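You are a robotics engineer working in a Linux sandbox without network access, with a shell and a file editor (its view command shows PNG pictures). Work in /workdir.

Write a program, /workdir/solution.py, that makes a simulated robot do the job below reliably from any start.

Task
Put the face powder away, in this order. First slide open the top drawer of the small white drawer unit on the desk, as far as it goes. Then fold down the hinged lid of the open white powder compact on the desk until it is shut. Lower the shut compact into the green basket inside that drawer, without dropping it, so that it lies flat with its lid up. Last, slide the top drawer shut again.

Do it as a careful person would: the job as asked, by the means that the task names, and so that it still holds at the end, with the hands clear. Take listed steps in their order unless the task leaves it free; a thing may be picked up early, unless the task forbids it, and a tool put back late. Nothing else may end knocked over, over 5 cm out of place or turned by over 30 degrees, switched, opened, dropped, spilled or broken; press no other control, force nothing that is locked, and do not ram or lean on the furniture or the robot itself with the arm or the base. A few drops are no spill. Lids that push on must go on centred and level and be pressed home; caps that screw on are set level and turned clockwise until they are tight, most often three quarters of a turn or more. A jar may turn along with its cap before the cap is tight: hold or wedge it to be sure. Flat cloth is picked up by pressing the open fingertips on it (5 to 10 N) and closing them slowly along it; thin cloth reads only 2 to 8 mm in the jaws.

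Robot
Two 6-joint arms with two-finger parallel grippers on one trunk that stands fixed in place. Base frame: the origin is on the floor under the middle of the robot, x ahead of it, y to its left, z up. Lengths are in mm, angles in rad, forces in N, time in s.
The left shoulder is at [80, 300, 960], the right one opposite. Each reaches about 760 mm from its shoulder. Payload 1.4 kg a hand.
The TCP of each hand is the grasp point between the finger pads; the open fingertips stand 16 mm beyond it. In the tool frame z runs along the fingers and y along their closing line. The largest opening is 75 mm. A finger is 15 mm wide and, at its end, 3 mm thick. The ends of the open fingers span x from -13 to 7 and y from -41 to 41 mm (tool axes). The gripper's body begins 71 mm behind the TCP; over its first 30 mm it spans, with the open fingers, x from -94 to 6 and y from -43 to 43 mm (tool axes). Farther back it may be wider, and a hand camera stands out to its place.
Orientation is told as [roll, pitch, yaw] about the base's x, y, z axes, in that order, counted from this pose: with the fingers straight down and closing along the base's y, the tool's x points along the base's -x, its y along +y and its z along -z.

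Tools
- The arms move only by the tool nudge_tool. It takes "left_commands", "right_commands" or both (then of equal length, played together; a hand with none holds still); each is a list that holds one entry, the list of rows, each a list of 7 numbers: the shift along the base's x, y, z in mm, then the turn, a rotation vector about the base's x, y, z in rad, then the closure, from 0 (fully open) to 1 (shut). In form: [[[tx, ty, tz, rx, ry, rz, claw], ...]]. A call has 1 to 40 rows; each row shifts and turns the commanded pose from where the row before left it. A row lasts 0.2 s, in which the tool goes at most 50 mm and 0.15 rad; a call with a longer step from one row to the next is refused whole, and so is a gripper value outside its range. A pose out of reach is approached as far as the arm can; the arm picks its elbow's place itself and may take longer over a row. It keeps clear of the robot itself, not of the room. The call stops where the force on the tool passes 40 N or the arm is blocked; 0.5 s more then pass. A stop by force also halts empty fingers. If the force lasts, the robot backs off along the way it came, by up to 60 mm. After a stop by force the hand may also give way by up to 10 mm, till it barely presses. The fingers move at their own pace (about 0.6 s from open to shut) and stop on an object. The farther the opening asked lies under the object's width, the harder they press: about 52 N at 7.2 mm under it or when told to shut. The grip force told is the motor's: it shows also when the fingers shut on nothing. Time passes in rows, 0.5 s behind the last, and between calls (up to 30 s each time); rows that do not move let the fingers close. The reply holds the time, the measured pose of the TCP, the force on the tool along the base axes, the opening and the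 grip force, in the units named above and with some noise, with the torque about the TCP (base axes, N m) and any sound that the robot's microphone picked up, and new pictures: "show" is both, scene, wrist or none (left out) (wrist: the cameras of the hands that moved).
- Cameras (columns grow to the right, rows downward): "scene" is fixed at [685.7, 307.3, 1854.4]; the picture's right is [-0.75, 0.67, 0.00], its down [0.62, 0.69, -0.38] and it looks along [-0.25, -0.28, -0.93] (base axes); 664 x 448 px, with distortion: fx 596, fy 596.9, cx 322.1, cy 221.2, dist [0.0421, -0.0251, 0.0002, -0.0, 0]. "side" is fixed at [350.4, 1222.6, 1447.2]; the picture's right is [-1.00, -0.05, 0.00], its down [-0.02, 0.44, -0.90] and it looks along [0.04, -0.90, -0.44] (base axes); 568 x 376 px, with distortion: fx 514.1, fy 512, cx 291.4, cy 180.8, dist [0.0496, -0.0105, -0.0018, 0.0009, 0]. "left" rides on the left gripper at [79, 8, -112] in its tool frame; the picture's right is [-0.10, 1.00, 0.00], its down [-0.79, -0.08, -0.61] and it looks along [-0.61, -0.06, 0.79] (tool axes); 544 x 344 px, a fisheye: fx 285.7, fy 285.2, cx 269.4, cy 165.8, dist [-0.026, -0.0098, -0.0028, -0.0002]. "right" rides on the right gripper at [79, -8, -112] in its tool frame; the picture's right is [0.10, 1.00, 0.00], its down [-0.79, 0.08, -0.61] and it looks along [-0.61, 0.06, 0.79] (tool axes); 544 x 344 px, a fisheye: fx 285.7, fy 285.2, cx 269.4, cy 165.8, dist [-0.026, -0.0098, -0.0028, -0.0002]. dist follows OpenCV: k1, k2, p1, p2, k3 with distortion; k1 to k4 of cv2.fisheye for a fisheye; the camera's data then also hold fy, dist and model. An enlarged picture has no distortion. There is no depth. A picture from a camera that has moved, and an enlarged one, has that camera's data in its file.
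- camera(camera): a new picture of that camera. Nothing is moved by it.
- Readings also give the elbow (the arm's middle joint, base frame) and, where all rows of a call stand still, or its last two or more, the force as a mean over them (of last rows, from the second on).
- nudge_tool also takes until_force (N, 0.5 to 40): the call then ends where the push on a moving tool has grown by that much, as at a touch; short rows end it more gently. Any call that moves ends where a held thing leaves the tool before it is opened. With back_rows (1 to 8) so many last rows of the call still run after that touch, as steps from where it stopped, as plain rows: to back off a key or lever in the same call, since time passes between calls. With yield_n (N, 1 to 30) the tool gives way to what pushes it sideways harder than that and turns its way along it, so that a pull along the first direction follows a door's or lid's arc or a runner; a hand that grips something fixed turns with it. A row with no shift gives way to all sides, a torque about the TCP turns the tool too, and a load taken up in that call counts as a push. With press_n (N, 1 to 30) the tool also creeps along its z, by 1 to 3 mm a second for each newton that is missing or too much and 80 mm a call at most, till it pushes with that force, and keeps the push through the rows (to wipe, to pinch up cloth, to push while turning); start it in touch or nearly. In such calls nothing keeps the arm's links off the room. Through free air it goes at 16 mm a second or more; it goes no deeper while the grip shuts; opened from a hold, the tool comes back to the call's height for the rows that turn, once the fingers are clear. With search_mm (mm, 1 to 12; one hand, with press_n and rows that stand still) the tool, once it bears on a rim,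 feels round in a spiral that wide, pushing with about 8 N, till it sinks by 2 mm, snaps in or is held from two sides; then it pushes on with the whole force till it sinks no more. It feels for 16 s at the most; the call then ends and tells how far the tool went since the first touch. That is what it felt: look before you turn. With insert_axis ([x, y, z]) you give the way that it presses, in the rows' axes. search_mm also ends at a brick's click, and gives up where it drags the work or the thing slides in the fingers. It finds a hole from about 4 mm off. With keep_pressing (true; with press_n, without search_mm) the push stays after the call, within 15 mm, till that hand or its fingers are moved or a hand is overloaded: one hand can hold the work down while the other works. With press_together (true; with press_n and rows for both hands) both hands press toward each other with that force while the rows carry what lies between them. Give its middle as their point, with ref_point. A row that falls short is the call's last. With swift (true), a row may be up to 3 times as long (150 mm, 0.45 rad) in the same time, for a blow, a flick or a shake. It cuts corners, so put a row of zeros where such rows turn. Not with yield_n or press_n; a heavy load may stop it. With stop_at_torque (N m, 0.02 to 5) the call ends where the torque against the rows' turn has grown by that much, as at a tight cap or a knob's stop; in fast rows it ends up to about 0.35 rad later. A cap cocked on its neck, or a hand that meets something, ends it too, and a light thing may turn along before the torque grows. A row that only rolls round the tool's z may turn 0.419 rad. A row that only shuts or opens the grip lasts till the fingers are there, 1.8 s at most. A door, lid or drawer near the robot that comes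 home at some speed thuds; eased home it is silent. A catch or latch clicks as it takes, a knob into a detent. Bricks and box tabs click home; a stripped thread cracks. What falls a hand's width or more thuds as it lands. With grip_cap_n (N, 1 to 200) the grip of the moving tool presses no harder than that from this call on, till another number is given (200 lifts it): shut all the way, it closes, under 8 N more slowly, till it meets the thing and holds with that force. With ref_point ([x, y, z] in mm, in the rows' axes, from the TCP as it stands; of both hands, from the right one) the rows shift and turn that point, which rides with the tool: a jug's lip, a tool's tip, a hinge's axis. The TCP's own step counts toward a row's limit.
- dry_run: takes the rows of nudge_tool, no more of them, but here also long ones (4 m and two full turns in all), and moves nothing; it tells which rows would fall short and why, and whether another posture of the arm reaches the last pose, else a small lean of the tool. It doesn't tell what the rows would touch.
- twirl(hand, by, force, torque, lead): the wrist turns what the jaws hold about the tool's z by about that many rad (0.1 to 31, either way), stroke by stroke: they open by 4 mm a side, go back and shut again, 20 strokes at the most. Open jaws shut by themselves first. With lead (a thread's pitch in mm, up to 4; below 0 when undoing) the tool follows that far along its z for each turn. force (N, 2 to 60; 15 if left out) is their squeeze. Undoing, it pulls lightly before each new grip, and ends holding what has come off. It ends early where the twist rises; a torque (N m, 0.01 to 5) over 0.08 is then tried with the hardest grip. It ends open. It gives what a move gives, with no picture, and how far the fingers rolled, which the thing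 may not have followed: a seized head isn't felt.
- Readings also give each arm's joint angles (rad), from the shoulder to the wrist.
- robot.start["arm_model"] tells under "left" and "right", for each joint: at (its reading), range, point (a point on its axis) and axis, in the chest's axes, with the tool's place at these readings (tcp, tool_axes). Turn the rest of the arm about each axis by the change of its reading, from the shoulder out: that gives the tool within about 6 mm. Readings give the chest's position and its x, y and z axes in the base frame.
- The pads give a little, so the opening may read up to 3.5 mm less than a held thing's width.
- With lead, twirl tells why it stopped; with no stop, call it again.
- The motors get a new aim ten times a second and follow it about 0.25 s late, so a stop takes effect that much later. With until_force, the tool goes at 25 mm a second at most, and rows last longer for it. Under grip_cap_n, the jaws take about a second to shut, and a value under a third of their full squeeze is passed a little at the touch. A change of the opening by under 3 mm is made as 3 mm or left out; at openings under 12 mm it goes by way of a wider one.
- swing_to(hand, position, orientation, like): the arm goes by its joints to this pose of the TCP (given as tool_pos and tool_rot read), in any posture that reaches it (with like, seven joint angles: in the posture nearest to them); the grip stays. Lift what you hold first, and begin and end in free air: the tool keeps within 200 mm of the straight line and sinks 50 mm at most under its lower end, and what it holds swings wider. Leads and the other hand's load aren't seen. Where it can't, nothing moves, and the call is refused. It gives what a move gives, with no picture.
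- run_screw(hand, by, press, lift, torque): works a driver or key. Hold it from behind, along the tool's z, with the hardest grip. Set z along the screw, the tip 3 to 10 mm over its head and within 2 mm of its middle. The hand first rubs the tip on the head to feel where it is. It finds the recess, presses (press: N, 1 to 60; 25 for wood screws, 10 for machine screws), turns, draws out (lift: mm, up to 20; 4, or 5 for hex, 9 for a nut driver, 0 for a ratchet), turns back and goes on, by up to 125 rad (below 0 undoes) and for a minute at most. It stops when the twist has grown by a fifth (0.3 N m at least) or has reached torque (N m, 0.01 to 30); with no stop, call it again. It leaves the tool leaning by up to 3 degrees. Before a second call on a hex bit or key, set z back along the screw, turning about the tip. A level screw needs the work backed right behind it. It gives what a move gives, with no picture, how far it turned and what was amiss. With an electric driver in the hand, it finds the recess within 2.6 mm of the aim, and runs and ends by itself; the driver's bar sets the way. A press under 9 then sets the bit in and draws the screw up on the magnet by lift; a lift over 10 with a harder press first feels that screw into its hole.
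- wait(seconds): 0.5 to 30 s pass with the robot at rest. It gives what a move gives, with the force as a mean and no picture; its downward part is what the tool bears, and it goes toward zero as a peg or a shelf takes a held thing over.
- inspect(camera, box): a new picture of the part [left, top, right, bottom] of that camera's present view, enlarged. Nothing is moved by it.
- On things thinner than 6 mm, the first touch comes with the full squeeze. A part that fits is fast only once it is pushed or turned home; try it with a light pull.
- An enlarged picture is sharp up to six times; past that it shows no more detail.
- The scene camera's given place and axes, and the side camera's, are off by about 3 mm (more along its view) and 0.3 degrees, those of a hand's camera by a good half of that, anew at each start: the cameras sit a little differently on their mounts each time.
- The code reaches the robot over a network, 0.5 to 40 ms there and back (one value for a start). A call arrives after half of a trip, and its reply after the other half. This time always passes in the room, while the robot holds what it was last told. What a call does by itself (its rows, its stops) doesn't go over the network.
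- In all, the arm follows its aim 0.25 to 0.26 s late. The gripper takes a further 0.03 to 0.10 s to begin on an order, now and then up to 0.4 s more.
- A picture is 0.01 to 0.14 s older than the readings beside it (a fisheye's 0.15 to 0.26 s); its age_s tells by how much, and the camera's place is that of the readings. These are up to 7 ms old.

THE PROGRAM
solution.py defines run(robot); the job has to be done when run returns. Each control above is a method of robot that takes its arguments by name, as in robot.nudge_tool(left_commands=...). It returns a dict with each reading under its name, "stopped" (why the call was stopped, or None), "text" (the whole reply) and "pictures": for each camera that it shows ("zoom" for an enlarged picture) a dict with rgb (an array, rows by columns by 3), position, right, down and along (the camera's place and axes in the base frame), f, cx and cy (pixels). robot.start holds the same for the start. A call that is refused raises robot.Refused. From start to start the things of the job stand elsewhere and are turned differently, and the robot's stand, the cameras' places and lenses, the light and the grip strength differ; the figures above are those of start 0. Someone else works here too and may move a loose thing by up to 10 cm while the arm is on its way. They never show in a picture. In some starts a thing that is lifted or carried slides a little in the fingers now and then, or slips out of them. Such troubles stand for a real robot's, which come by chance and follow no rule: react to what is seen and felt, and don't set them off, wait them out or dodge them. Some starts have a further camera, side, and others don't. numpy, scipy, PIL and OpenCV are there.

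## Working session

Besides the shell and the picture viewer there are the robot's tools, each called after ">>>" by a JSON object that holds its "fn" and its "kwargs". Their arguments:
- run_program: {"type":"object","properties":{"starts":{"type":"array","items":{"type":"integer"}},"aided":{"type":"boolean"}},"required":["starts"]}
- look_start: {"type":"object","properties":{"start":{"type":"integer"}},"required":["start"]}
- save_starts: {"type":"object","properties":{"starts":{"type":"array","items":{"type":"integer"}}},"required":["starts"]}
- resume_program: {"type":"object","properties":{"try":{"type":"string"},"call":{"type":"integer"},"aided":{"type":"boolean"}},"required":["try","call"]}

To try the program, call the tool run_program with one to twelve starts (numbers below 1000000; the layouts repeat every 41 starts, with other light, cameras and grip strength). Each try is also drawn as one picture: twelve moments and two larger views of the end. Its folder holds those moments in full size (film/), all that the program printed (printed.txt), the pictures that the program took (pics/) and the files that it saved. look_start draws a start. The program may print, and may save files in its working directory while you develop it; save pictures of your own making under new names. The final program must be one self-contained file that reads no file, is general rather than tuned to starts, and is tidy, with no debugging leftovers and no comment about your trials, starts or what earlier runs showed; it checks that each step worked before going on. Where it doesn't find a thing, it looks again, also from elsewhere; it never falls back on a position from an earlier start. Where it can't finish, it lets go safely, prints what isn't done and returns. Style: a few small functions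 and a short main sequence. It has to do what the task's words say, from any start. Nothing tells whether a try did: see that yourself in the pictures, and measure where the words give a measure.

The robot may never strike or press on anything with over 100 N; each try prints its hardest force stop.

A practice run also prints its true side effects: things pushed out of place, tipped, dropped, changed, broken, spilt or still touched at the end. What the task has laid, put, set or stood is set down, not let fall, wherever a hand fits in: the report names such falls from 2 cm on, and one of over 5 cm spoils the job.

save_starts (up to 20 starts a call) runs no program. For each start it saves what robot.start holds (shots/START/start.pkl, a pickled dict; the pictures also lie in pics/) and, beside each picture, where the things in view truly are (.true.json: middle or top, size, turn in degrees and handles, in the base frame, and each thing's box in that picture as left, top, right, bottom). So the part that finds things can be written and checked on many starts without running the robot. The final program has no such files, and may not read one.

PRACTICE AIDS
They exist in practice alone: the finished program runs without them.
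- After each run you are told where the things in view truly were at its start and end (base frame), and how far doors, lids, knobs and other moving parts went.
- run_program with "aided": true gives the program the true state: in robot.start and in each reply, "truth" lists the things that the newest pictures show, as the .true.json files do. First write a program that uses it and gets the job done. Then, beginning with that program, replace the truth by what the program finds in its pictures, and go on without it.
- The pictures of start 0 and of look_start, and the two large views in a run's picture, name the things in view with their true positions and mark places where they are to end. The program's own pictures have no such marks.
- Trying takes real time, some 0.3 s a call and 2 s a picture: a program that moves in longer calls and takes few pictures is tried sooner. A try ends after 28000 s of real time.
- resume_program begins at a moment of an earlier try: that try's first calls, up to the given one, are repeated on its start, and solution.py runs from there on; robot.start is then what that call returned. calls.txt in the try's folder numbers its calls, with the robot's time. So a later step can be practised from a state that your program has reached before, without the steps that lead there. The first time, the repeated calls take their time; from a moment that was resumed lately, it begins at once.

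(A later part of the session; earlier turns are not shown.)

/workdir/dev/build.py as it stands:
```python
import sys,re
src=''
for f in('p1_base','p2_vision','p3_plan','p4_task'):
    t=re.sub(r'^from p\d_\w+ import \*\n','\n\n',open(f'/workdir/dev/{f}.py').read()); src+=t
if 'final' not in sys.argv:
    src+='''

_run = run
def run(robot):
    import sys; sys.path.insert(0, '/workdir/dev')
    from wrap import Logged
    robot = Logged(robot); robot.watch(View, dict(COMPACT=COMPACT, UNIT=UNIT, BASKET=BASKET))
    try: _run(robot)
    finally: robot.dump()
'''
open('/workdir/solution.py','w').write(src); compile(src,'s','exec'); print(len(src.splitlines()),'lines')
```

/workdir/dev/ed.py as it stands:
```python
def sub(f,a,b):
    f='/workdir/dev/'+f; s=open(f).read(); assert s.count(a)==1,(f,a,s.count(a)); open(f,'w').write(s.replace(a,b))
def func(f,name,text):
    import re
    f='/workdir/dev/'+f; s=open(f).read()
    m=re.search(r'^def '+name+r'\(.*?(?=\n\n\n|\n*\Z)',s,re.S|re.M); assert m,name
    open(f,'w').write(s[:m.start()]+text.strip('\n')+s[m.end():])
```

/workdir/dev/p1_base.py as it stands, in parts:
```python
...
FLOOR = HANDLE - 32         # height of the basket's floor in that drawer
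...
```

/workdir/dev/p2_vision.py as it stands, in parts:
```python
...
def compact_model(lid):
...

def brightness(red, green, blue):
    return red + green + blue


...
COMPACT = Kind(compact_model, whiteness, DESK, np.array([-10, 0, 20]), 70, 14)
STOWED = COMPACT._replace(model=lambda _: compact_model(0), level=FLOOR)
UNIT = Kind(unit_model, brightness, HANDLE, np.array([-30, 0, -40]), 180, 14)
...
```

```bash
cd /workdir/dev; python3 - <<'E'
from ed import *
sub('p2_vision.py','''def brightness(''','''def paleness(*colours):
    return np.min(colours, axis=0) - np.max(colours, axis=0)


def brightness(''')
sub('p2_vision.py','COMPACT._replace(model=lambda _: compact_model(0), level=FLOOR)','COMPACT._replace(model=lambda _: compact_model(0), feature=paleness, level=FLOOR)')
E
cd ..; python3 dev/build.py
```

```text
938 lines
```

>>> {"fn": "run_program", "kwargs": {"starts": [59,60,61,62,63,64,65,66], "aided": true}}

```text
start 59: the program ran to its end; ended at 250 s after 153 calls; force stops 0; side effects: none; picture: runs/020_start59/film.png
truly, at the start (base frame, mm): face drawer middle [850.0, -214.0, 939.0], slid to 0.0 (shut 0.0, open 320.0); setting powder compact lid middle [527.0, 331.0, 758.0], turned to 100.0 degrees (shut 0.0, open 125.0); setting powder compact middle [499.0, 354.0, 724.0], turned -130.0 degrees; green basket middle [827.0, -157.0, 948.0], turned 44.0 degrees; rose lip tint middle [558.0, 132.0, 751.0], turned -140.0 degrees; bronze-cased brown lipstick middle [483.0, 98.0, 739.0], turned 136.0 degrees; nude liquid lipstick middle [488.0, 81.0, 755.0], turned 162.0 degrees; mini lip gloss middle [553.0, 123.0, 738.0], turned -136.0 degrees; bronze-cased brown lipstick cap middle [462.0, 77.0, 739.0], turned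 136.0 degrees; brick red lip lacquer middle [551.0, 109.0, 749.0], turned -137.0 degrees; pale pink lip gloss middle [581.0, 129.0, 759.0], turned -141.0 degrees; slim gold-cased sand lipstick middle [491.0, 79.0, 737.0], turned 133.0 degrees; yellow lip oil middle [599.0, 134.0, 755.0], turned -145.0 degrees; clear lip gloss middle [614.0, 166.0, 752.0], turned -138.0 degrees; lip balm tube middle [563.0, 103.0, 762.0], turned -142.0 degrees; clear-capped taupe lipstick middle [517.0, 83.0, 739.0], turned -135.0 degrees
truly, at the end (base frame, mm): face drawer middle [850.0, -214.0, 939.0], slid to -0.0 (shut 0.0, open 320.0); setting powder compact lid middle [812.0, -142.0, 932.0], turned to -0.0 degrees (shut 0.0, open 125.0); setting powder compact middle [812.0, -142.0, 926.0], turned 129.0 degrees; green basket middle [827.0, -157.0, 948.0], turned 44.0 degrees; mulberry lip cream middle [686.0, 46.0, 783.0], turned -138.0 degrees; gold-cased chestnut lipstick middle [649.0, 15.0, 757.0], turned -138.0 degrees; lip balm tube cap middle [585.0, 74.0, 763.0], turned -142.0 degrees; gold-capped cinnamon lipstick middle [675.0, 41.0, 757.0], turned -141.0 degrees; coral lip gloss middle [683.0, 3.0, 757.0], turned -141.0 degrees; mauve-cased crimson lipstick middle [615.0, -37.0, 758.0], turned -137.0 degrees; pale pink lip gloss cap middle [597.0, 109.0, 759.0], turned -141.0 degrees; black-cased berry liquid lipstick middle [647.0, -38.0, 756.0], turned -139.0 degrees; mulberry lip cream cap middle [699.0, 31.0, 778.0], turned -138.0 degrees; lip drawer middle [624.0, 12.0, 747.0], slid to 320.0 (shut 0.0, open 320.0); gold-cased chestnut lipstick cap middle [677.0, -16.0, 757.0], turned -138.0 degrees; rust lip liner cap middle [564.0, 23.0, 754.0], turned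 -111.0 degrees
truly, parts that move: face drawer slides from 0 (shut) to 320 (open) mm: 0 at the start, 0 to 320 on the way, -0 at the end; setting powder compact lid turns from 0 (shut) to 125 (open) degrees: 100 at the start, -0 to 100 on the way, -0 at the end; clear-capped coral lipstick sleeve turns from 0 (shut) to 810 (open) degrees: 810 at the start, 810 to 810 on the way, 810 at the end; clear-capped coral lipstick bullet slides from -1 (shut) to 34 (open) mm: 33 at the start, 33 to 33 on the way, 33 at the end; clear-capped dusky pink lipstick sleeve turns from 0 (shut) to 540 (open) degrees: 270 at the start, 270 to 270 on the way, 270 at the end; clear-capped dusky pink lipstick bullet slides from -1 (shut) to 23 (open) mm: 11 at the start, 11 to 11 on the way, 11 at the end; lip drawer slides from 0 (shut) to 320 (open) mm: 320 at the start, 320 to 320 on the way, 320 at the end; blush compact lid turns from 0 (shut) to 125 (open) degrees: -0 at the start, -0 to -0 on the way, -0 at the end

start 60: the program ran to its end; ended at 282 s after 174 calls; force stops 0; side effects: none; picture: runs/020_start60/film.png
truly, at the start (base frame, mm): face drawer middle [886.0, -249.0, 939.0], slid to 0.0 (shut 0.0, open 320.0); setting powder compact lid middle [463.0, 196.0, 758.0], turned to 100.0 degrees (shut 0.0, open 125.0); setting powder compact middle [483.0, 227.0, 724.0], turned 147.0 degrees; green basket middle [793.0, -214.0, 948.0], turned -35.0 degrees; bronze-cased brown lipstick middle [518.0, 63.0, 739.0], turned 136.0 degrees; rose lip tint middle [593.0, 97.0, 751.0], turned -140.0 degrees; nude liquid lipstick middle [523.0, 45.0, 755.0], turned 162.0 degrees; champagne-cased red lipstick middle [642.0, -140.0, 772.0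], turned -144.0 degrees; bronze-cased brown lipstick cap middle [497.0, 41.0, 739.0], turned 136.0 degrees; champagne-cased red lipstick cap middle [665.0, -169.0, 771.0], turned -144.0 degrees; brick red lip lacquer middle [586.0, 74.0, 749.0], turned -137.0 degrees; lilac-cased currant lipstick middle [641.0, -142.0, 752.0], turned -136.0 degrees; pale pink lip gloss middle [616.0, 94.0, 759.0], turned -141.0 degrees; navy-cased mocha lipstick cap middle [551.0, -57.0, 740.0], turned -152.0 degrees; clear lip gloss middle [649.0, 131.0, 752.0], turned -138.0 degrees; yellow lip oil middle [634.0, 98.0, 755.0], turned -145.0 degrees
truly, at the end (base frame, mm): face drawer middle [886.0, -249.0, 939.0], slid to -0.0 (shut 0.0, open 320.0); setting powder compact lid middle [800.0, -224.0, 932.0], turned to -0.0 degrees (shut 0.0, open 125.0); setting powder compact middle [800.0, -224.0, 926.0], turned -126.0 degrees; green basket middle [794.0, -214.0, 948.0], turned -35.0 degrees; mulberry lip cream middle [722.0, 11.0, 783.0], turned -138.0 degrees; gold-cased chestnut lipstick middle [685.0, -21.0, 757.0], turned -138.0 degrees; mauve-cased crimson lipstick middle [650.0, -72.0, 758.0], turned -137.0 degrees; lip balm tube cap middle [620.0, 39.0, 763.0], turned -142.0 degrees; black-cased berry liquid lipstick middle [682.0, -73.0, 756.0], turned -139.0 degrees; coral lip gloss middle [718.0, -33.0, 757.0], turned -141.0 degrees; gold-capped cinnamon lipstick middle [710.0, 5.0, 757.0], turned -141.0 degrees; rust lip liner cap middle [599.0, -12.0, 754.0], turned -111.0 degrees; lip drawer middle [659.0, -23.0, 747.0], slid to 320.0 (shut 0.0, open 320.0); gold-cased chestnut lipstick cap middle [712.0, -52.0, 757.0], turned -138.0 degrees; pale pink lip gloss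 cap middle [633.0, 74.0, 759.0], turned -141.0 degrees; mulberry lip cream cap middle [735.0, -4.0, 778.0], turned -138.0 degrees
truly, parts that move: face drawer slides from 0 (shut) to 320 (open) mm: 0 at the start, 0 to 320 on the way, -0 at the end; setting powder compact lid turns from 0 (shut) to 125 (open) degrees: 100 at the start, -0 to 100.1 on the way, -0 at the end; clear-capped coral lipstick bullet slides from -1 (shut) to 34 (open) mm: 33 at the start, 33 to 33 on the way, 33 at the end; clear-capped coral lipstick sleeve turns from 0 (shut) to 810 (open) degrees: 810 at the start, 810 to 810 on the way, 810 at the end; clear-capped dusky pink lipstick sleeve turns from 0 (shut) to 540 (open) degrees: 270 at the start, 270 to 270 on the way, 270 at the end; clear-capped dusky pink lipstick bullet slides from -1 (shut) to 23 (open) mm: 11 at the start, 11 to 11 on the way, 11 at the end; lip drawer slides from 0 (shut) to 320 (open) mm: 320 at the start, 320 to 320 on the way, 320 at the end; blush compact lid turns from 0 (shut) to 125 (open) degrees: -0 at the start, -0 to -0 on the way, -0 at the end

start 61: the program ran to its end; ended at 260 s after 159 calls; force stops 0; side effects: none; picture: runs/020_start61/film.png
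truly, at the start (base frame, mm): face drawer middle [850.0, -285.0, 939.0], slid to 0.0 (shut 0.0, open 320.0); setting powder compact lid middle [385.0, 201.0, 758.0], turned to 100.0 degrees (shut 0.0, open 125.0); setting powder compact middle [421.0, 192.0, 724.0], turned 76.0 degrees; green basket middle [812.0, -188.0, 948.0], turned -71.0 degrees; champagne-cased red lipstick middle [607.0, -175.0, 772.0], turned -144.0 degrees; champagne-cased red lipstick cap middle [629.0, -204.0, 771.0], turned -144.0 degrees; lilac-cased currant lipstick middle [605.0, -177.0, 752.0], turned -136.0 degrees; navy-cased mocha lipstick cap middle [516.0, -92.0, 740.0], turned -152.0 degrees; clear-capped coral lipstick cap middle [588.0, -137.0, 756.0], turned 49.0 degrees; clear-capped coral lipstick bullet middle [587.0, -136.0, 757.0], slid to 33.0 (shut -1.0, open 34.0); clear-capped coral lipstick sleeve middle [602.0, -149.0, 759.0], turned to 810.0 degrees (shut 0.0, open 810.0); lilac-cased currant lipstick cap middle [631.0, -204.0, 752.0], turned -136.0 degrees; clear-capped coral lipstick middle [615.0, -160.0, 761.0], turned 49.0 degrees; pink-cased rose lipstick cap middle [469.0, -49.0, 760.0], turned -141.0 degrees; navy-cased mocha lipstick middle [500.0, -63.0, 740.0], turned -152.0 degrees; copper lip gloss cap middle [620.0, -170.0, 738.0], turned -138.0 degrees
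truly, at the end (base frame, mm): face drawer middle [850.0, -285.0, 939.0], slid to -0.0 (shut 0.0, open 320.0); setting powder compact lid middle [797.0, -175.0, 932.0], turned to -0.0 degrees (shut 0.0, open 125.0); setting powder compact middle [797.0, -175.0, 926.0], turned -160.0 degrees; green basket middle [811.0, -187.0, 948.0], turned -69.0 degrees; mulberry lip cream middle [686.0, -25.0, 783.0], turned -138.0 degrees; gold-cased chestnut lipstick middle [649.0, -56.0, 757.0], turned -138.0 degrees; lip balm tube cap middle [585.0, 4.0, 763.0], turned -142.0 degrees; mauve-cased crimson lipstick middle [615.0, -108.0, 758.0], turned -137.0 degrees; coral lip gloss middle [683.0, -68.0, 757.0], turned -141.0 degrees; gold-capped cinnamon lipstick middle [675.0, -30.0, 757.0], turned -141.0 degrees; pale pink lip gloss cap middle [597.0, 38.0, 759.0], turned -141.0 degrees; black-cased berry liquid lipstick middle [647.0, -109.0, 756.0], turned -139.0 degrees; clear-capped dusky pink lipstick cap middle [558.0, -30.0, 758.0], turned -117.0 degrees; rust lip liner cap middle [564.0, -47.0, 754.0], turned -111.0 degrees; lip drawer middle [624.0, -58.0, 747.0], slid to 320.0 (shut 0.0, open 320.0); gold-cased chestnut lipstick cap middle [677.0, -87.0, 757.0], turned -138.0 degrees
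truly, parts that move: face drawer slides from 0 (shut) to 320 (open) mm: 0 at the start, 0 to 320 on the way, -0 at the end; setting powder compact lid turns from 0 (shut) to 125 (open) degrees: 100 at the start, -0 to 100 on the way, -0 at the end; clear-capped coral lipstick bullet slides from -1 (shut) to 34 (open) mm: 33 at the start, 33 to 33 on the way, 33 at the end; clear-capped coral lipstick sleeve turns from 0 (shut) to 810 (open) degrees: 810 at the start, 810 to 810 on the way, 810 at the end; clear-capped dusky pink lipstick sleeve turns from 0 (shut) to 540 (open) degrees: 270 at the start, 270 to 270 on the way, 270 at the end; clear-capped dusky pink lipstick bullet slides from -1 (shut) to 23 (open) mm: 11 at the start, 11 to 11 on the way, 11 at the end; lip drawer slides from 0 (shut) to 320 (open) mm: 320 at the start, 320 to 320 on the way, 320 at the end; green eyeshadow palette lid turns from 0 (shut) to 125 (open) degrees: -0 at the start, -0 to -0 on the way, -0 at the end

start 62: the program ran to its end; ended at 265 s after 156 calls; force stops 1, the hardest at 40 N; side effects: none; picture: runs/020_start62/film.png
truly, at the start (base frame, mm): face drawer middle [815.0, -249.0, 939.0], slid to 0.0 (shut 0.0, open 320.0); setting powder compact lid middle [414.0, 233.0, 758.0], turned to 100.0 degrees (shut 0.0, open 125.0); setting powder compact middle [439.0, 206.0, 724.0], turned 42.0 degrees; green basket middle [754.0, -219.0, 948.0], turned -35.0 degrees; champagne-cased red lipstick middle [571.0, -140.0, 772.0], turned -144.0 degrees; champagne-cased red lipstick cap middle [594.0, -169.0, 771.0], turned -144.0 degrees; rose lip tint middle [523.0, 97.0, 751.0], turned -140.0 degrees; lilac-cased currant lipstick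 middle [570.0, -142.0, 752.0], turned -136.0 degrees; lilac-cased currant lipstick cap middle [596.0, -168.0, 752.0], turned -136.0 degrees; clear lip gloss middle [579.0, 131.0, 752.0], turned -138.0 degrees; pale pink lip gloss middle [546.0, 94.0, 759.0], turned -141.0 degrees; white basket middle [629.0, 361.0, 748.0], turned -132.0 degrees; berry lip gloss middle [537.0, 99.0, 739.0], turned -142.0 degrees; mini lip gloss middle [518.0, 87.0, 738.0], turned -136.0 degrees; yellow lip oil middle [564.0, 98.0, 755.0], turned -145.0 degrees; clear-capped coral lipstick sleeve middle [567.0, -114.0, 759.0], turned to 810.0 degrees (shut 0.0, open 810.0)
truly, at the end (base frame, mm): face drawer middle [815.0, -249.0, 939.0], slid to -0.0 (shut 0.0, open 320.0); setting powder compact lid middle [741.0, -219.0, 932.0], turned to -0.0 degrees (shut 0.0, open 125.0); setting powder compact middle [741.0, -219.0, 926.0], turned -126.0 degrees; green basket middle [757.0, -216.0, 948.0], turned -35.0 degrees; mulberry lip cream middle [651.0, 11.0, 783.0], turned -138.0 degrees; gold-cased chestnut lipstick middle [614.0, -21.0, 757.0], turned -138.0 degrees; mauve-cased crimson lipstick middle [579.0, -72.0, 758.0], turned -137.0 degrees; black-cased berry liquid lipstick middle [612.0, -73.0, 756.0], turned -139.0 degrees; coral lip gloss middle [647.0, -33.0, 757.0], turned -141.0 degrees; gold-cased chestnut lipstick cap middle [641.0, -52.0, 757.0], turned -138.0 degrees; mulberry lip cream cap middle [664.0, -4.0, 778.0], turned -138.0 degrees; gold-capped cinnamon lipstick middle [639.0, 5.0, 757.0], turned -141.0 degrees; lip drawer middle [589.0, -23.0, 747.0], slid to 320.0 (shut 0.0, open 320.0); pale pink lip gloss cap middle [562.0, 74.0, 759.0], turned -141.0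 degrees; mauve-cased crimson lipstick cap middle [608.0, -103.0, 758.0], turned -137.0 degrees; gold-capped cinnamon lipstick cap middle [668.0, -29.0, 757.0], turned -141.0 degrees
truly, parts that move: face drawer slides from 0 (shut) to 320 (open) mm: 0 at the start, 0 to 320 on the way, -0 at the end; setting powder compact lid turns from 0 (shut) to 125 (open) degrees: 100 at the start, -0 to 100 on the way, -0 at the end; clear-capped coral lipstick sleeve turns from 0 (shut) to 810 (open) degrees: 810 at the start, 810 to 810 on the way, 810 at the end; clear-capped coral lipstick bullet slides from -1 (shut) to 34 (open) mm: 33 at the start, 33 to 33 on the way, 33 at the end; clear-capped dusky pink lipstick sleeve turns from 0 (shut) to 540 (open) degrees: 270 at the start, 270 to 270 on the way, 270 at the end; clear-capped dusky pink lipstick bullet slides from -1 (shut) to 23 (open) mm: 11 at the start, 11 to 11 on the way, 11 at the end; lip drawer slides from 0 (shut) to 320 (open) mm: 320 at the start, 320 to 320 on the way, 320 at the end; mirror head turns from -10 (shut) to 60 (open) degrees: 10 at the start, 10 to 10 on the way, 10 at the end

start 63: the program ran to its end; ended at 274 s after 163 calls; force stops 0; side effects: none; picture: runs/020_start63/film.png
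truly, at the start (base frame, mm): face drawer middle [815.0, -249.0, 939.0], slid to 0.0 (shut 0.0, open 320.0); setting powder compact lid middle [342.0, 272.0, 758.0], turned to 100.0 degrees (shut 0.0, open 125.0); setting powder compact middle [357.0, 306.0, 724.0], turned 156.0 degrees; green basket middle [722.0, -187.0, 948.0], turned 144.0 degrees; champagne-cased red lipstick cap middle [594.0, -169.0, 771.0], turned -144.0 degrees; champagne-cased red lipstick middle [571.0, -140.0, 772.0], turned -144.0 degrees; rose lip tint middle [523.0, 97.0, 751.0], turned -140.0 degrees; lilac-cased currant lipstick middle [570.0, -142.0, 752.0], turned -136.0 degrees; lilac-cased currant lipstick cap middle [596.0, -168.0, 752.0], turned -136.0 degrees; clear lip gloss middle [579.0, 131.0, 752.0], turned -138.0 degrees; white basket middle [629.0, 361.0, 748.0], turned -132.0 degrees; pale pink lip gloss middle [546.0, 94.0, 759.0], turned -141.0 degrees; berry lip gloss middle [537.0, 99.0, 739.0], turned -142.0 degrees; mini lip gloss middle [518.0, 87.0, 738.0], turned -136.0 degrees; clear-capped coral lipstick middle [580.0, -125.0, 761.0], turned 49.0 degrees; clear-capped coral lipstick sleeve middle [567.0, -114.0, 759.0], turned to 810.0 degrees (shut 0.0, open 810.0)
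truly, at the end (base frame, mm): face drawer middle [815.0, -249.0, 939.0], slid to -0.0 (shut 0.0, open 320.0); setting powder compact lid middle [696.0, -178.0, 932.0], turned to -0.0 degrees (shut 0.0, open 125.0); setting powder compact middle [696.0, -178.0, 926.0], turned 138.0 degrees; green basket middle [714.0, -189.0, 948.0], turned 139.0 degrees; mulberry lip cream middle [651.0, 11.0, 783.0], turned -138.0 degrees; gold-cased chestnut lipstick middle [614.0, -21.0, 757.0], turned -138.0 degrees; lip balm tube cap middle [550.0, 39.0, 763.0], turned -142.0 degrees; mauve-cased crimson lipstick middle [579.0, -72.0, 758.0], turned -137.0 degrees; gold-capped cinnamon lipstick middle [639.0, 5.0, 757.0], turned -141.0 degrees; coral lip gloss middle [647.0, -33.0, 757.0], turned -141.0 degrees; pale pink lip gloss cap middle [562.0, 74.0, 759.0], turned -141.0 degrees; black-cased berry liquid lipstick middle [612.0, -73.0, 756.0], turned -139.0 degrees; clear-capped dusky pink lipstick cap middle [523.0, 6.0, 758.0], turned -117.0 degrees; rust lip liner cap middle [529.0, -12.0, 754.0], turned -111.0 degrees; lip drawer middle [589.0, -23.0, 747.0], slid to 320.0 (shut 0.0, open 320.0); gold-cased chestnut lipstick cap middle [641.0, -52.0, 757.0], turned -138.0 degrees
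truly, parts that move: face drawer slides from 0 (shut) to 320 (open) mm: 0 at the start, 0 to 320 on the way, -0 at the end; setting powder compact lid turns from 0 (shut) to 125 (open) degrees: 100 at the start, -0 to 100 on the way, -0 at the end; clear-capped coral lipstick sleeve turns from 0 (shut) to 810 (open) degrees: 810 at the start, 810 to 810 on the way, 810 at the end; clear-capped coral lipstick bullet slides from -1 (shut) to 34 (open) mm: 33 at the start, 33 to 33 on the way, 33 at the end; clear-capped dusky pink lipstick sleeve turns from 0 (shut) to 540 (open) degrees: 270 at the start, 270 to 270 on the way, 270 at the end; clear-capped dusky pink lipstick bullet slides from -1 (shut) to 23 (open) mm: 11 at the start, 11 to 11 on the way, 11 at the end; lip drawer slides from 0 (shut) to 320 (open) mm: 320 at the start, 320 to 320 on the way, 320 at the end; foundation pump slides from 0 (shut) to 5 (open) mm: -0 at the start, -0 to -0 on the way, -0 at the end

start 64: the program ran to its end; ended at 270 s after 173 calls; force stops 1, the hardest at 40 N; side effects: none; picture: runs/020_start64/film.png
truly, at the start (base frame, mm): face drawer middle [886.0, -249.0, 939.0], slid to 0.0 (shut 0.0, open 320.0); setting powder compact lid middle [486.0, 183.0, 758.0], turned to 100.0 degrees (shut 0.0, open 125.0); setting powder compact middle [449.0, 180.0, 724.0], turned -86.0 degrees; green basket middle [849.0, -163.0, 948.0], turned -60.0 degrees; bronze-cased brown lipstick middle [518.0, 63.0, 739.0], turned 136.0 degrees; rose lip tint middle [593.0, 97.0, 751.0], turned -140.0 degrees; nude liquid lipstick middle [523.0, 45.0, 755.0], turned 162.0 degrees; bronze-cased brown lipstick cap middle [497.0, 41.0, 739.0],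 turned 136.0 degrees; champagne-cased red lipstick middle [642.0, -140.0, 772.0], turned -144.0 degrees; brick red lip lacquer middle [586.0, 74.0, 749.0], turned -137.0 degrees; pale pink lip gloss middle [616.0, 94.0, 759.0], turned -141.0 degrees; berry lip gloss middle [608.0, 99.0, 739.0], turned -142.0 degrees; champagne-cased red lipstick cap middle [665.0, -169.0, 771.0], turned -144.0 degrees; lilac-cased currant lipstick middle [641.0, -142.0, 752.0], turned -136.0 degrees; slim gold-cased sand lipstick middle [527.0, 44.0, 737.0], turned 133.0 degrees; navy-cased mocha lipstick cap middle [551.0, -57.0, 740.0], turned -152.0 degrees
truly, at the end (base frame, mm): face drawer middle [886.0, -249.0, 939.0], slid to -0.0 (shut 0.0, open 320.0); setting powder compact lid middle [864.0, -144.0, 932.0], turned to -0.0 degrees (shut 0.0, open 125.0); setting powder compact middle [864.0, -144.0, 926.0], turned -134.0 degrees; green basket middle [846.0, -147.0, 948.0], turned -55.0 degrees; mulberry lip cream middle [722.0, 11.0, 783.0], turned -138.0 degrees; gold-cased chestnut lipstick middle [685.0, -21.0, 757.0], turned -138.0 degrees; lip balm tube cap middle [620.0, 39.0, 763.0], turned -142.0 degrees; pale pink lip gloss cap middle [633.0, 74.0, 759.0], turned -141.0 degrees; gold-capped cinnamon lipstick middle [710.0, 5.0, 757.0], turned -141.0 degrees; coral lip gloss middle [718.0, -33.0, 757.0], turned -141.0 degrees; clear-capped dusky pink lipstick cap middle [594.0, 6.0, 758.0], turned -117.0 degrees; lip drawer middle [659.0, -23.0, 747.0], slid to 320.0 (shut 0.0, open 320.0); mauve-cased crimson lipstick middle [650.0, -72.0, 758.0], turned -137.0 degrees; rust lip liner cap middle [599.0, -12.0, 754.0], turned -111.0 degrees; orange liquid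 lipstick middle [668.0, 72.0, 761.0], turned 28.0 degrees; black-cased berry liquid lipstick middle [682.0, -73.0, 756.0], turned -139.0 degrees
truly, parts that move: face drawer slides from 0 (shut) to 320 (open) mm: 0 at the start, 0 to 320 on the way, -0 at the end; setting powder compact lid turns from 0 (shut) to 125 (open) degrees: 100 at the start, -0 to 100 on the way, -0 at the end; clear-capped coral lipstick bullet slides from -1 (shut) to 34 (open) mm: 33 at the start, 33 to 33 on the way, 33 at the end; clear-capped coral lipstick sleeve turns from 0 (shut) to 810 (open) degrees: 810 at the start, 810 to 810 on the way, 810 at the end; clear-capped dusky pink lipstick bullet slides from -1 (shut) to 23 (open) mm: 11 at the start, 11 to 11 on the way, 11 at the end; clear-capped dusky pink lipstick sleeve turns from 0 (shut) to 540 (open) degrees: 270 at the start, 270 to 270 on the way, 270 at the end; lip drawer slides from 0 (shut) to 320 (open) mm: 320 at the start, 320 to 320 on the way, 320 at the end; foundation pump slides from 0 (shut) to 5 (open) mm: -0 at the start, -0 to -0 on the way, -0 at the end

start 65: the program ran to its end; ended at 248 s after 151 calls; force stops 1, the hardest at 40 N; side effects: none; picture: runs/020_start65/film.png
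truly, at the start (base frame, mm): face drawer middle [815.0, -249.0, 939.0], slid to 0.0 (shut 0.0, open 320.0); setting powder compact lid middle [363.0, 431.0, 758.0], turned to 100.0 degrees (shut 0.0, open 125.0); setting powder compact middle [337.0, 404.0, 724.0], turned -43.0 degrees; green basket middle [731.0, -196.0, 948.0], turned -130.0 degrees; champagne-cased red lipstick middle [571.0, -140.0, 772.0], turned -144.0 degrees; champagne-cased red lipstick cap middle [594.0, -169.0, 771.0], turned -144.0 degrees; rose lip tint middle [523.0, 97.0, 751.0], turned -140.0 degrees; lilac-cased currant lipstick middle [570.0, -142.0, 752.0], turned -136.0 degrees; lilac-cased currant lipstick cap middle [596.0, -168.0, 752.0], turned -136.0 degrees; clear lip gloss middle [579.0, 131.0, 752.0], turned -138.0 degrees; white basket middle [629.0, 361.0, 748.0], turned -132.0 degrees; pale pink lip gloss middle [546.0, 94.0, 759.0], turned -141.0 degrees; clear-capped coral lipstick sleeve middle [567.0, -114.0, 759.0], turned to 810.0 degrees (shut 0.0, open 810.0); clear-capped coral lipstick middle [580.0, -125.0, 761.0], turned 49.0 degrees; mini lip gloss middle [518.0, 87.0, 738.0], turned -136.0 degrees; clear-capped coral lipstick cap middle [552.0, -101.0, 756.0], turned 49.0 degrees
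truly, at the end (base frame, mm): face drawer middle [815.0, -249.0, 939.0], slid to -0.0 (shut 0.0, open 320.0); setting powder compact lid middle [740.0, -195.0, 932.0], turned to -0.0 degrees (shut 0.0, open 125.0); setting powder compact middle [740.0, -195.0, 926.0], turned -124.0 degrees; green basket middle [731.0, -197.0, 948.0], turned -130.0 degrees; mulberry lip cream middle [651.0, 11.0, 783.0], turned -138.0 degrees; lip balm tube cap middle [550.0, 39.0, 763.0], turned -142.0 degrees; gold-cased chestnut lipstick middle [614.0, -21.0, 757.0], turned -138.0 degrees; clear-capped dusky pink lipstick cap middle [523.0, 6.0, 758.0], turned -117.0 degrees; mauve-cased crimson lipstick middle [579.0, -72.0, 758.0], turned -137.0 degrees; rust lip liner cap middle [529.0, -12.0, 754.0], turned -111.0 degrees; pale pink lip gloss cap middle [562.0, 74.0, 759.0], turned -141.0 degrees; black-cased berry liquid lipstick middle [612.0, -73.0, 756.0], turned -139.0 degrees; lip drawer middle [589.0, -23.0, 747.0], slid to 320.0 (shut 0.0, open 320.0); clear-capped dusky pink lipstick sleeve middle [516.0, 9.0, 757.0], turned to 270.0 degrees (shut 0.0, open 540.0); coral lip gloss middle [647.0, -33.0, 757.0], turned -141.0 degrees; gold-capped cinnamon lipstick middle [639.0, 5.0, 757.0], turned -141.0 degrees
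truly, parts that move: face drawer slides from 0 (shut) to 320 (open) mm: 0 at the start, 0 to 320 on the way, -0 at the end; setting powder compact lid turns from 0 (shut) to 125 (open) degrees: 100 at the start, -0 to 100 on the way, -0 at the end; clear-capped coral lipstick sleeve turns from 0 (shut) to 810 (open) degrees: 810 at the start, 810 to 810 on the way, 810 at the end; clear-capped dusky pink lipstick sleeve turns from 0 (shut) to 540 (open) degrees: 270 at the start, 270 to 270 on the way, 270 at the end; clear-capped dusky pink lipstick bullet slides from -1 (shut) to 23 (open) mm: 11 at the start, 11 to 11 on the way, 11 at the end; lip drawer slides from 0 (shut) to 320 (open) mm: 320 at the start, 320 to 320 on the way, 320 at the end; blush compact lid turns from 0 (shut) to 125 (open) degrees: -0 at the start, -0 to -0 on the way, -0 at the end; contour palette lid turns from 0 (shut) to 125 (open) degrees: -0 at the start, -0 to -0 on the way, -0 at the end

start 66: the program ran to its end; ended at 268 s after 169 calls; force stops 0; side effects: none; picture: runs/020_start66/film.png
truly, at the start (base frame, mm): face drawer middle [850.0, -285.0, 939.0], slid to 0.0 (shut 0.0, open 320.0); setting powder compact lid middle [431.0, 134.0, 758.0], turned to 100.0 degrees (shut 0.0, open 125.0); setting powder compact middle [422.0, 170.0, 724.0], turned -166.0 degrees; green basket middle [776.0, -223.0, 948.0], turned -33.0 degrees; champagne-cased red lipstick middle [607.0, -175.0, 772.0], turned -144.0 degrees; lilac-cased currant lipstick middle [605.0, -177.0, 752.0], turned -136.0 degrees; navy-cased mocha lipstick cap middle [516.0, -92.0, 740.0], turned -152.0 degrees; champagne-cased red lipstick cap middle [629.0, -204.0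, 771.0], turned -144.0 degrees; clear-capped coral lipstick cap middle [588.0, -137.0, 756.0], turned 49.0 degrees; clear-capped coral lipstick bullet middle [587.0, -136.0, 757.0], slid to 33.0 (shut -1.0, open 34.0); clear-capped coral lipstick sleeve middle [602.0, -149.0, 759.0], turned to 810.0 degrees (shut 0.0, open 810.0); pink-cased rose lipstick cap middle [469.0, -49.0, 760.0], turned -141.0 degrees; lilac-cased currant lipstick cap middle [631.0, -204.0, 752.0], turned -136.0 degrees; clear-capped coral lipstick middle [615.0, -160.0, 761.0], turned 49.0 degrees; navy-cased mocha lipstick middle [500.0, -63.0, 740.0], turned -152.0 degrees; cream-cased nude lipstick cap middle [470.0, -39.0, 739.0], turned 138.0 degrees
truly, at the end (base frame, mm): face drawer middle [850.0, -285.0, 939.0], slid to 0.0 (shut 0.0, open 320.0); setting powder compact lid middle [815.0, -216.0, 932.0], turned to -0.0 degrees (shut 0.0, open 125.0); setting powder compact middle [815.0, -216.0, 926.0], turned -132.0 degrees; green basket middle [809.0, -229.0, 948.0], turned -39.0 degrees; mulberry lip cream middle [686.0, -25.0, 783.0], turned -138.0 degrees; gold-cased chestnut lipstick middle [649.0, -56.0, 757.0], turned -138.0 degrees; coral lip gloss middle [683.0, -68.0, 757.0], turned -141.0 degrees; mauve-cased crimson lipstick middle [615.0, -108.0, 758.0], turned -137.0 degrees; black-cased berry liquid lipstick middle [647.0, -109.0, 756.0], turned -139.0 degrees; gold-capped cinnamon lipstick middle [675.0, -30.0, 757.0], turned -141.0 degrees; mulberry lip cream cap middle [699.0, -39.0, 778.0], turned -138.0 degrees; lip balm tube cap middle [585.0, 4.0, 763.0], turned -142.0 degrees; gold-cased chestnut lipstick cap middle [677.0, -87.0, 757.0], turned -138.0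 degrees; lip drawer middle [624.0, -58.0, 747.0], slid to 320.0 (shut 0.0, open 320.0); pale pink lip gloss cap middle [597.0, 38.0, 759.0], turned -141.0 degrees; black-cased brown lip cream middle [695.0, -20.0, 757.0], turned -134.0 degrees
truly, parts that move: face drawer slides from 0 (shut) to 320 (open) mm: 0 at the start, 0 to 320 on the way, 0 at the end; setting powder compact lid turns from 0 (shut) to 125 (open) degrees: 100 at the start, -0 to 100 on the way, -0 at the end; clear-capped coral lipstick bullet slides from -1 (shut) to 34 (open) mm: 33 at the start, 33 to 33 on the way, 33 at the end; clear-capped coral lipstick sleeve turns from 0 (shut) to 810 (open) degrees: 810 at the start, 810 to 810 on the way, 810 at the end; clear-capped dusky pink lipstick sleeve turns from 0 (shut) to 540 (open) degrees: 270 at the start, 270 to 270 on the way, 270 at the end; clear-capped dusky pink lipstick bullet slides from -1 (shut) to 23 (open) mm: 11 at the start, 11 to 11 on the way, 11 at the end; lip drawer slides from 0 (shut) to 320 (open) mm: 320 at the start, 320 to 320 on the way, 320 at the end; green eyeshadow palette lid turns from 0 (shut) to 125 (open) degrees: -0 at the start, -0 to -0 on the way, -0 at the end
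```

```bash
cd /workdir; python3 dev/sm.py 020; ls runs | tail -12; wc -l dev/p*.py
```

```text
== 020_start59 
  pinches 1 presses 1 picks 1 looks 4 minscore 0.86
  B[-226, 226, 0] between 6 open_drawer/find_handle and 40 find_basket/look_at | sB[606,65,913]y46 s0.91 e1431 | nf18 | sC[586,85,903]y42L0 s0.95 e484 | !149 shut_drawer/slide !heard: thud 
== 020_start60 
  pinches 2 presses 1 picks 1 looks 5 minscore 0.89
  B[-226, 227, 0] between 6 open_drawer/find_handle and 41 find_basket/look_at | sB[599,-13,908]y58 s0.76 e633 | sB[561,0,944]y145 s0.87 e558 | !94 fold_lid !left hand out of reach, approached as far as the arm can: row 1 (row  | nf11 | !137 lay_down/lower !left hand out of reach, approached as far as the arm can: row 1 (row  | sC[574,-4,927]y143L0 s0.97 e517 | !171 shut_drawer/slide !heard: thud 
== 020_start61 
  pinches 1 presses 1 picks 1 looks 4 minscore 0.91
  B[-226, 226, 0] between 6 open_drawer/find_handle and 41 find_basket/look_at | sB[577,32,944]y110 s0.92 e1350 | nf3 | sB[569,24,934]y110 s0.93 e1003 | nf1 | sC[584,49,939]y-69L0 s0.87 e322
== 020_start62 
  pinches 1 presses 1 picks 1 looks 7 minscore 0.92
  B[-227, 226, 0] between 6 open_drawer/find_handle and 39 find_basket/look_at | sB[515,1,927]y143 s0.89 e813 | !88 press_lid !stopped in row 2 (left hand): the force on the tool passed its limit  | nf15 | sC[519,0,924]y142L0 s0.97 e517
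== 020_start63 
  pinches 1 presses 1 picks 1 looks 5 minscore 0.38
  B[-226, 226, 0] between 6 open_drawer/find_handle and 44 find_basket/look_at | sB[473,50,923]y142 s0.85 e579 | !82 fold_lid !left hand out of reach, approached as far as the arm can: row 1 (row  | nf13 | B[-9, -1, -5] between 120 hover/glimpse and 137 lies_in_basket/look_at | sC[496,23,911]y-136L0 s0.92 e384
== 020_start64 
  pinches 1 presses 1 picks 1 looks 4 minscore 0.87
  B[-227, 227, 0] between 6 open_drawer/find_handle and 39 find_basket/look_at | sB[630,77,926]y118 s0.93 e1258 | B[9, -9, 0] between 102 pick_up/holds and 106 hover/glimpse | nf12 | B[-3, 16, 5] between 108 hover/glimpse and 128 lies_in_basket/look_at | sC[650,80,918]y135L0 s0.94 e450 | !139 shut_drawer/slide !stopped in row 8 (right hand): the held thing left the tool; the comm | !170 shut_drawer/slide !stopped in row 8 (right hand): the force on the tool passed its limit
== 020_start65 
  pinches 1 presses 1 picks 1 looks 4 minscore 0.85
  B[-226, 226, 0] between 6 open_drawer/find_handle and 40 find_basket/look_at | sB[488,27,920]y51 s0.83 e642 | !83 press_lid !stopped in row 2 (left hand): the force on the tool passed its limit  | nf13 | sC[510,18,920]y147L0 s0.95 e466 | !147 shut_drawer/slide !heard: thud 
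== 020_start66 
  pinches 2 presses 1 picks 1 looks 5 minscore 0.87
  B[-176, 214, 0] between 6 open_drawer/find_handle and 38 find_basket/look_at | sB[588,-14,926]y147 s0.89 e828 | nf13 | !133 lay_down/lower !left hand out of reach, approached as far as the arm can: row 1 (row  | B[-17, 7, -6] between 126 hover/glimpse and 145 lies_in_basket/look_at | sC[594,8,923]y138L0 s0.97 e507 | !165 shut_drawer/slide !heard: thud 
019_start55
019_start56
019_start57
019_start58
020_start59
020_start60
020_start61
020_start62
020_start63
020_start64
020_start65
020_start66
  150 dev/p1_base.py
  213 dev/p2_vision.py
  187 dev/p3_plan.py
  376 dev/p4_task.py
   60 dev/place_study.py
  986 total
```

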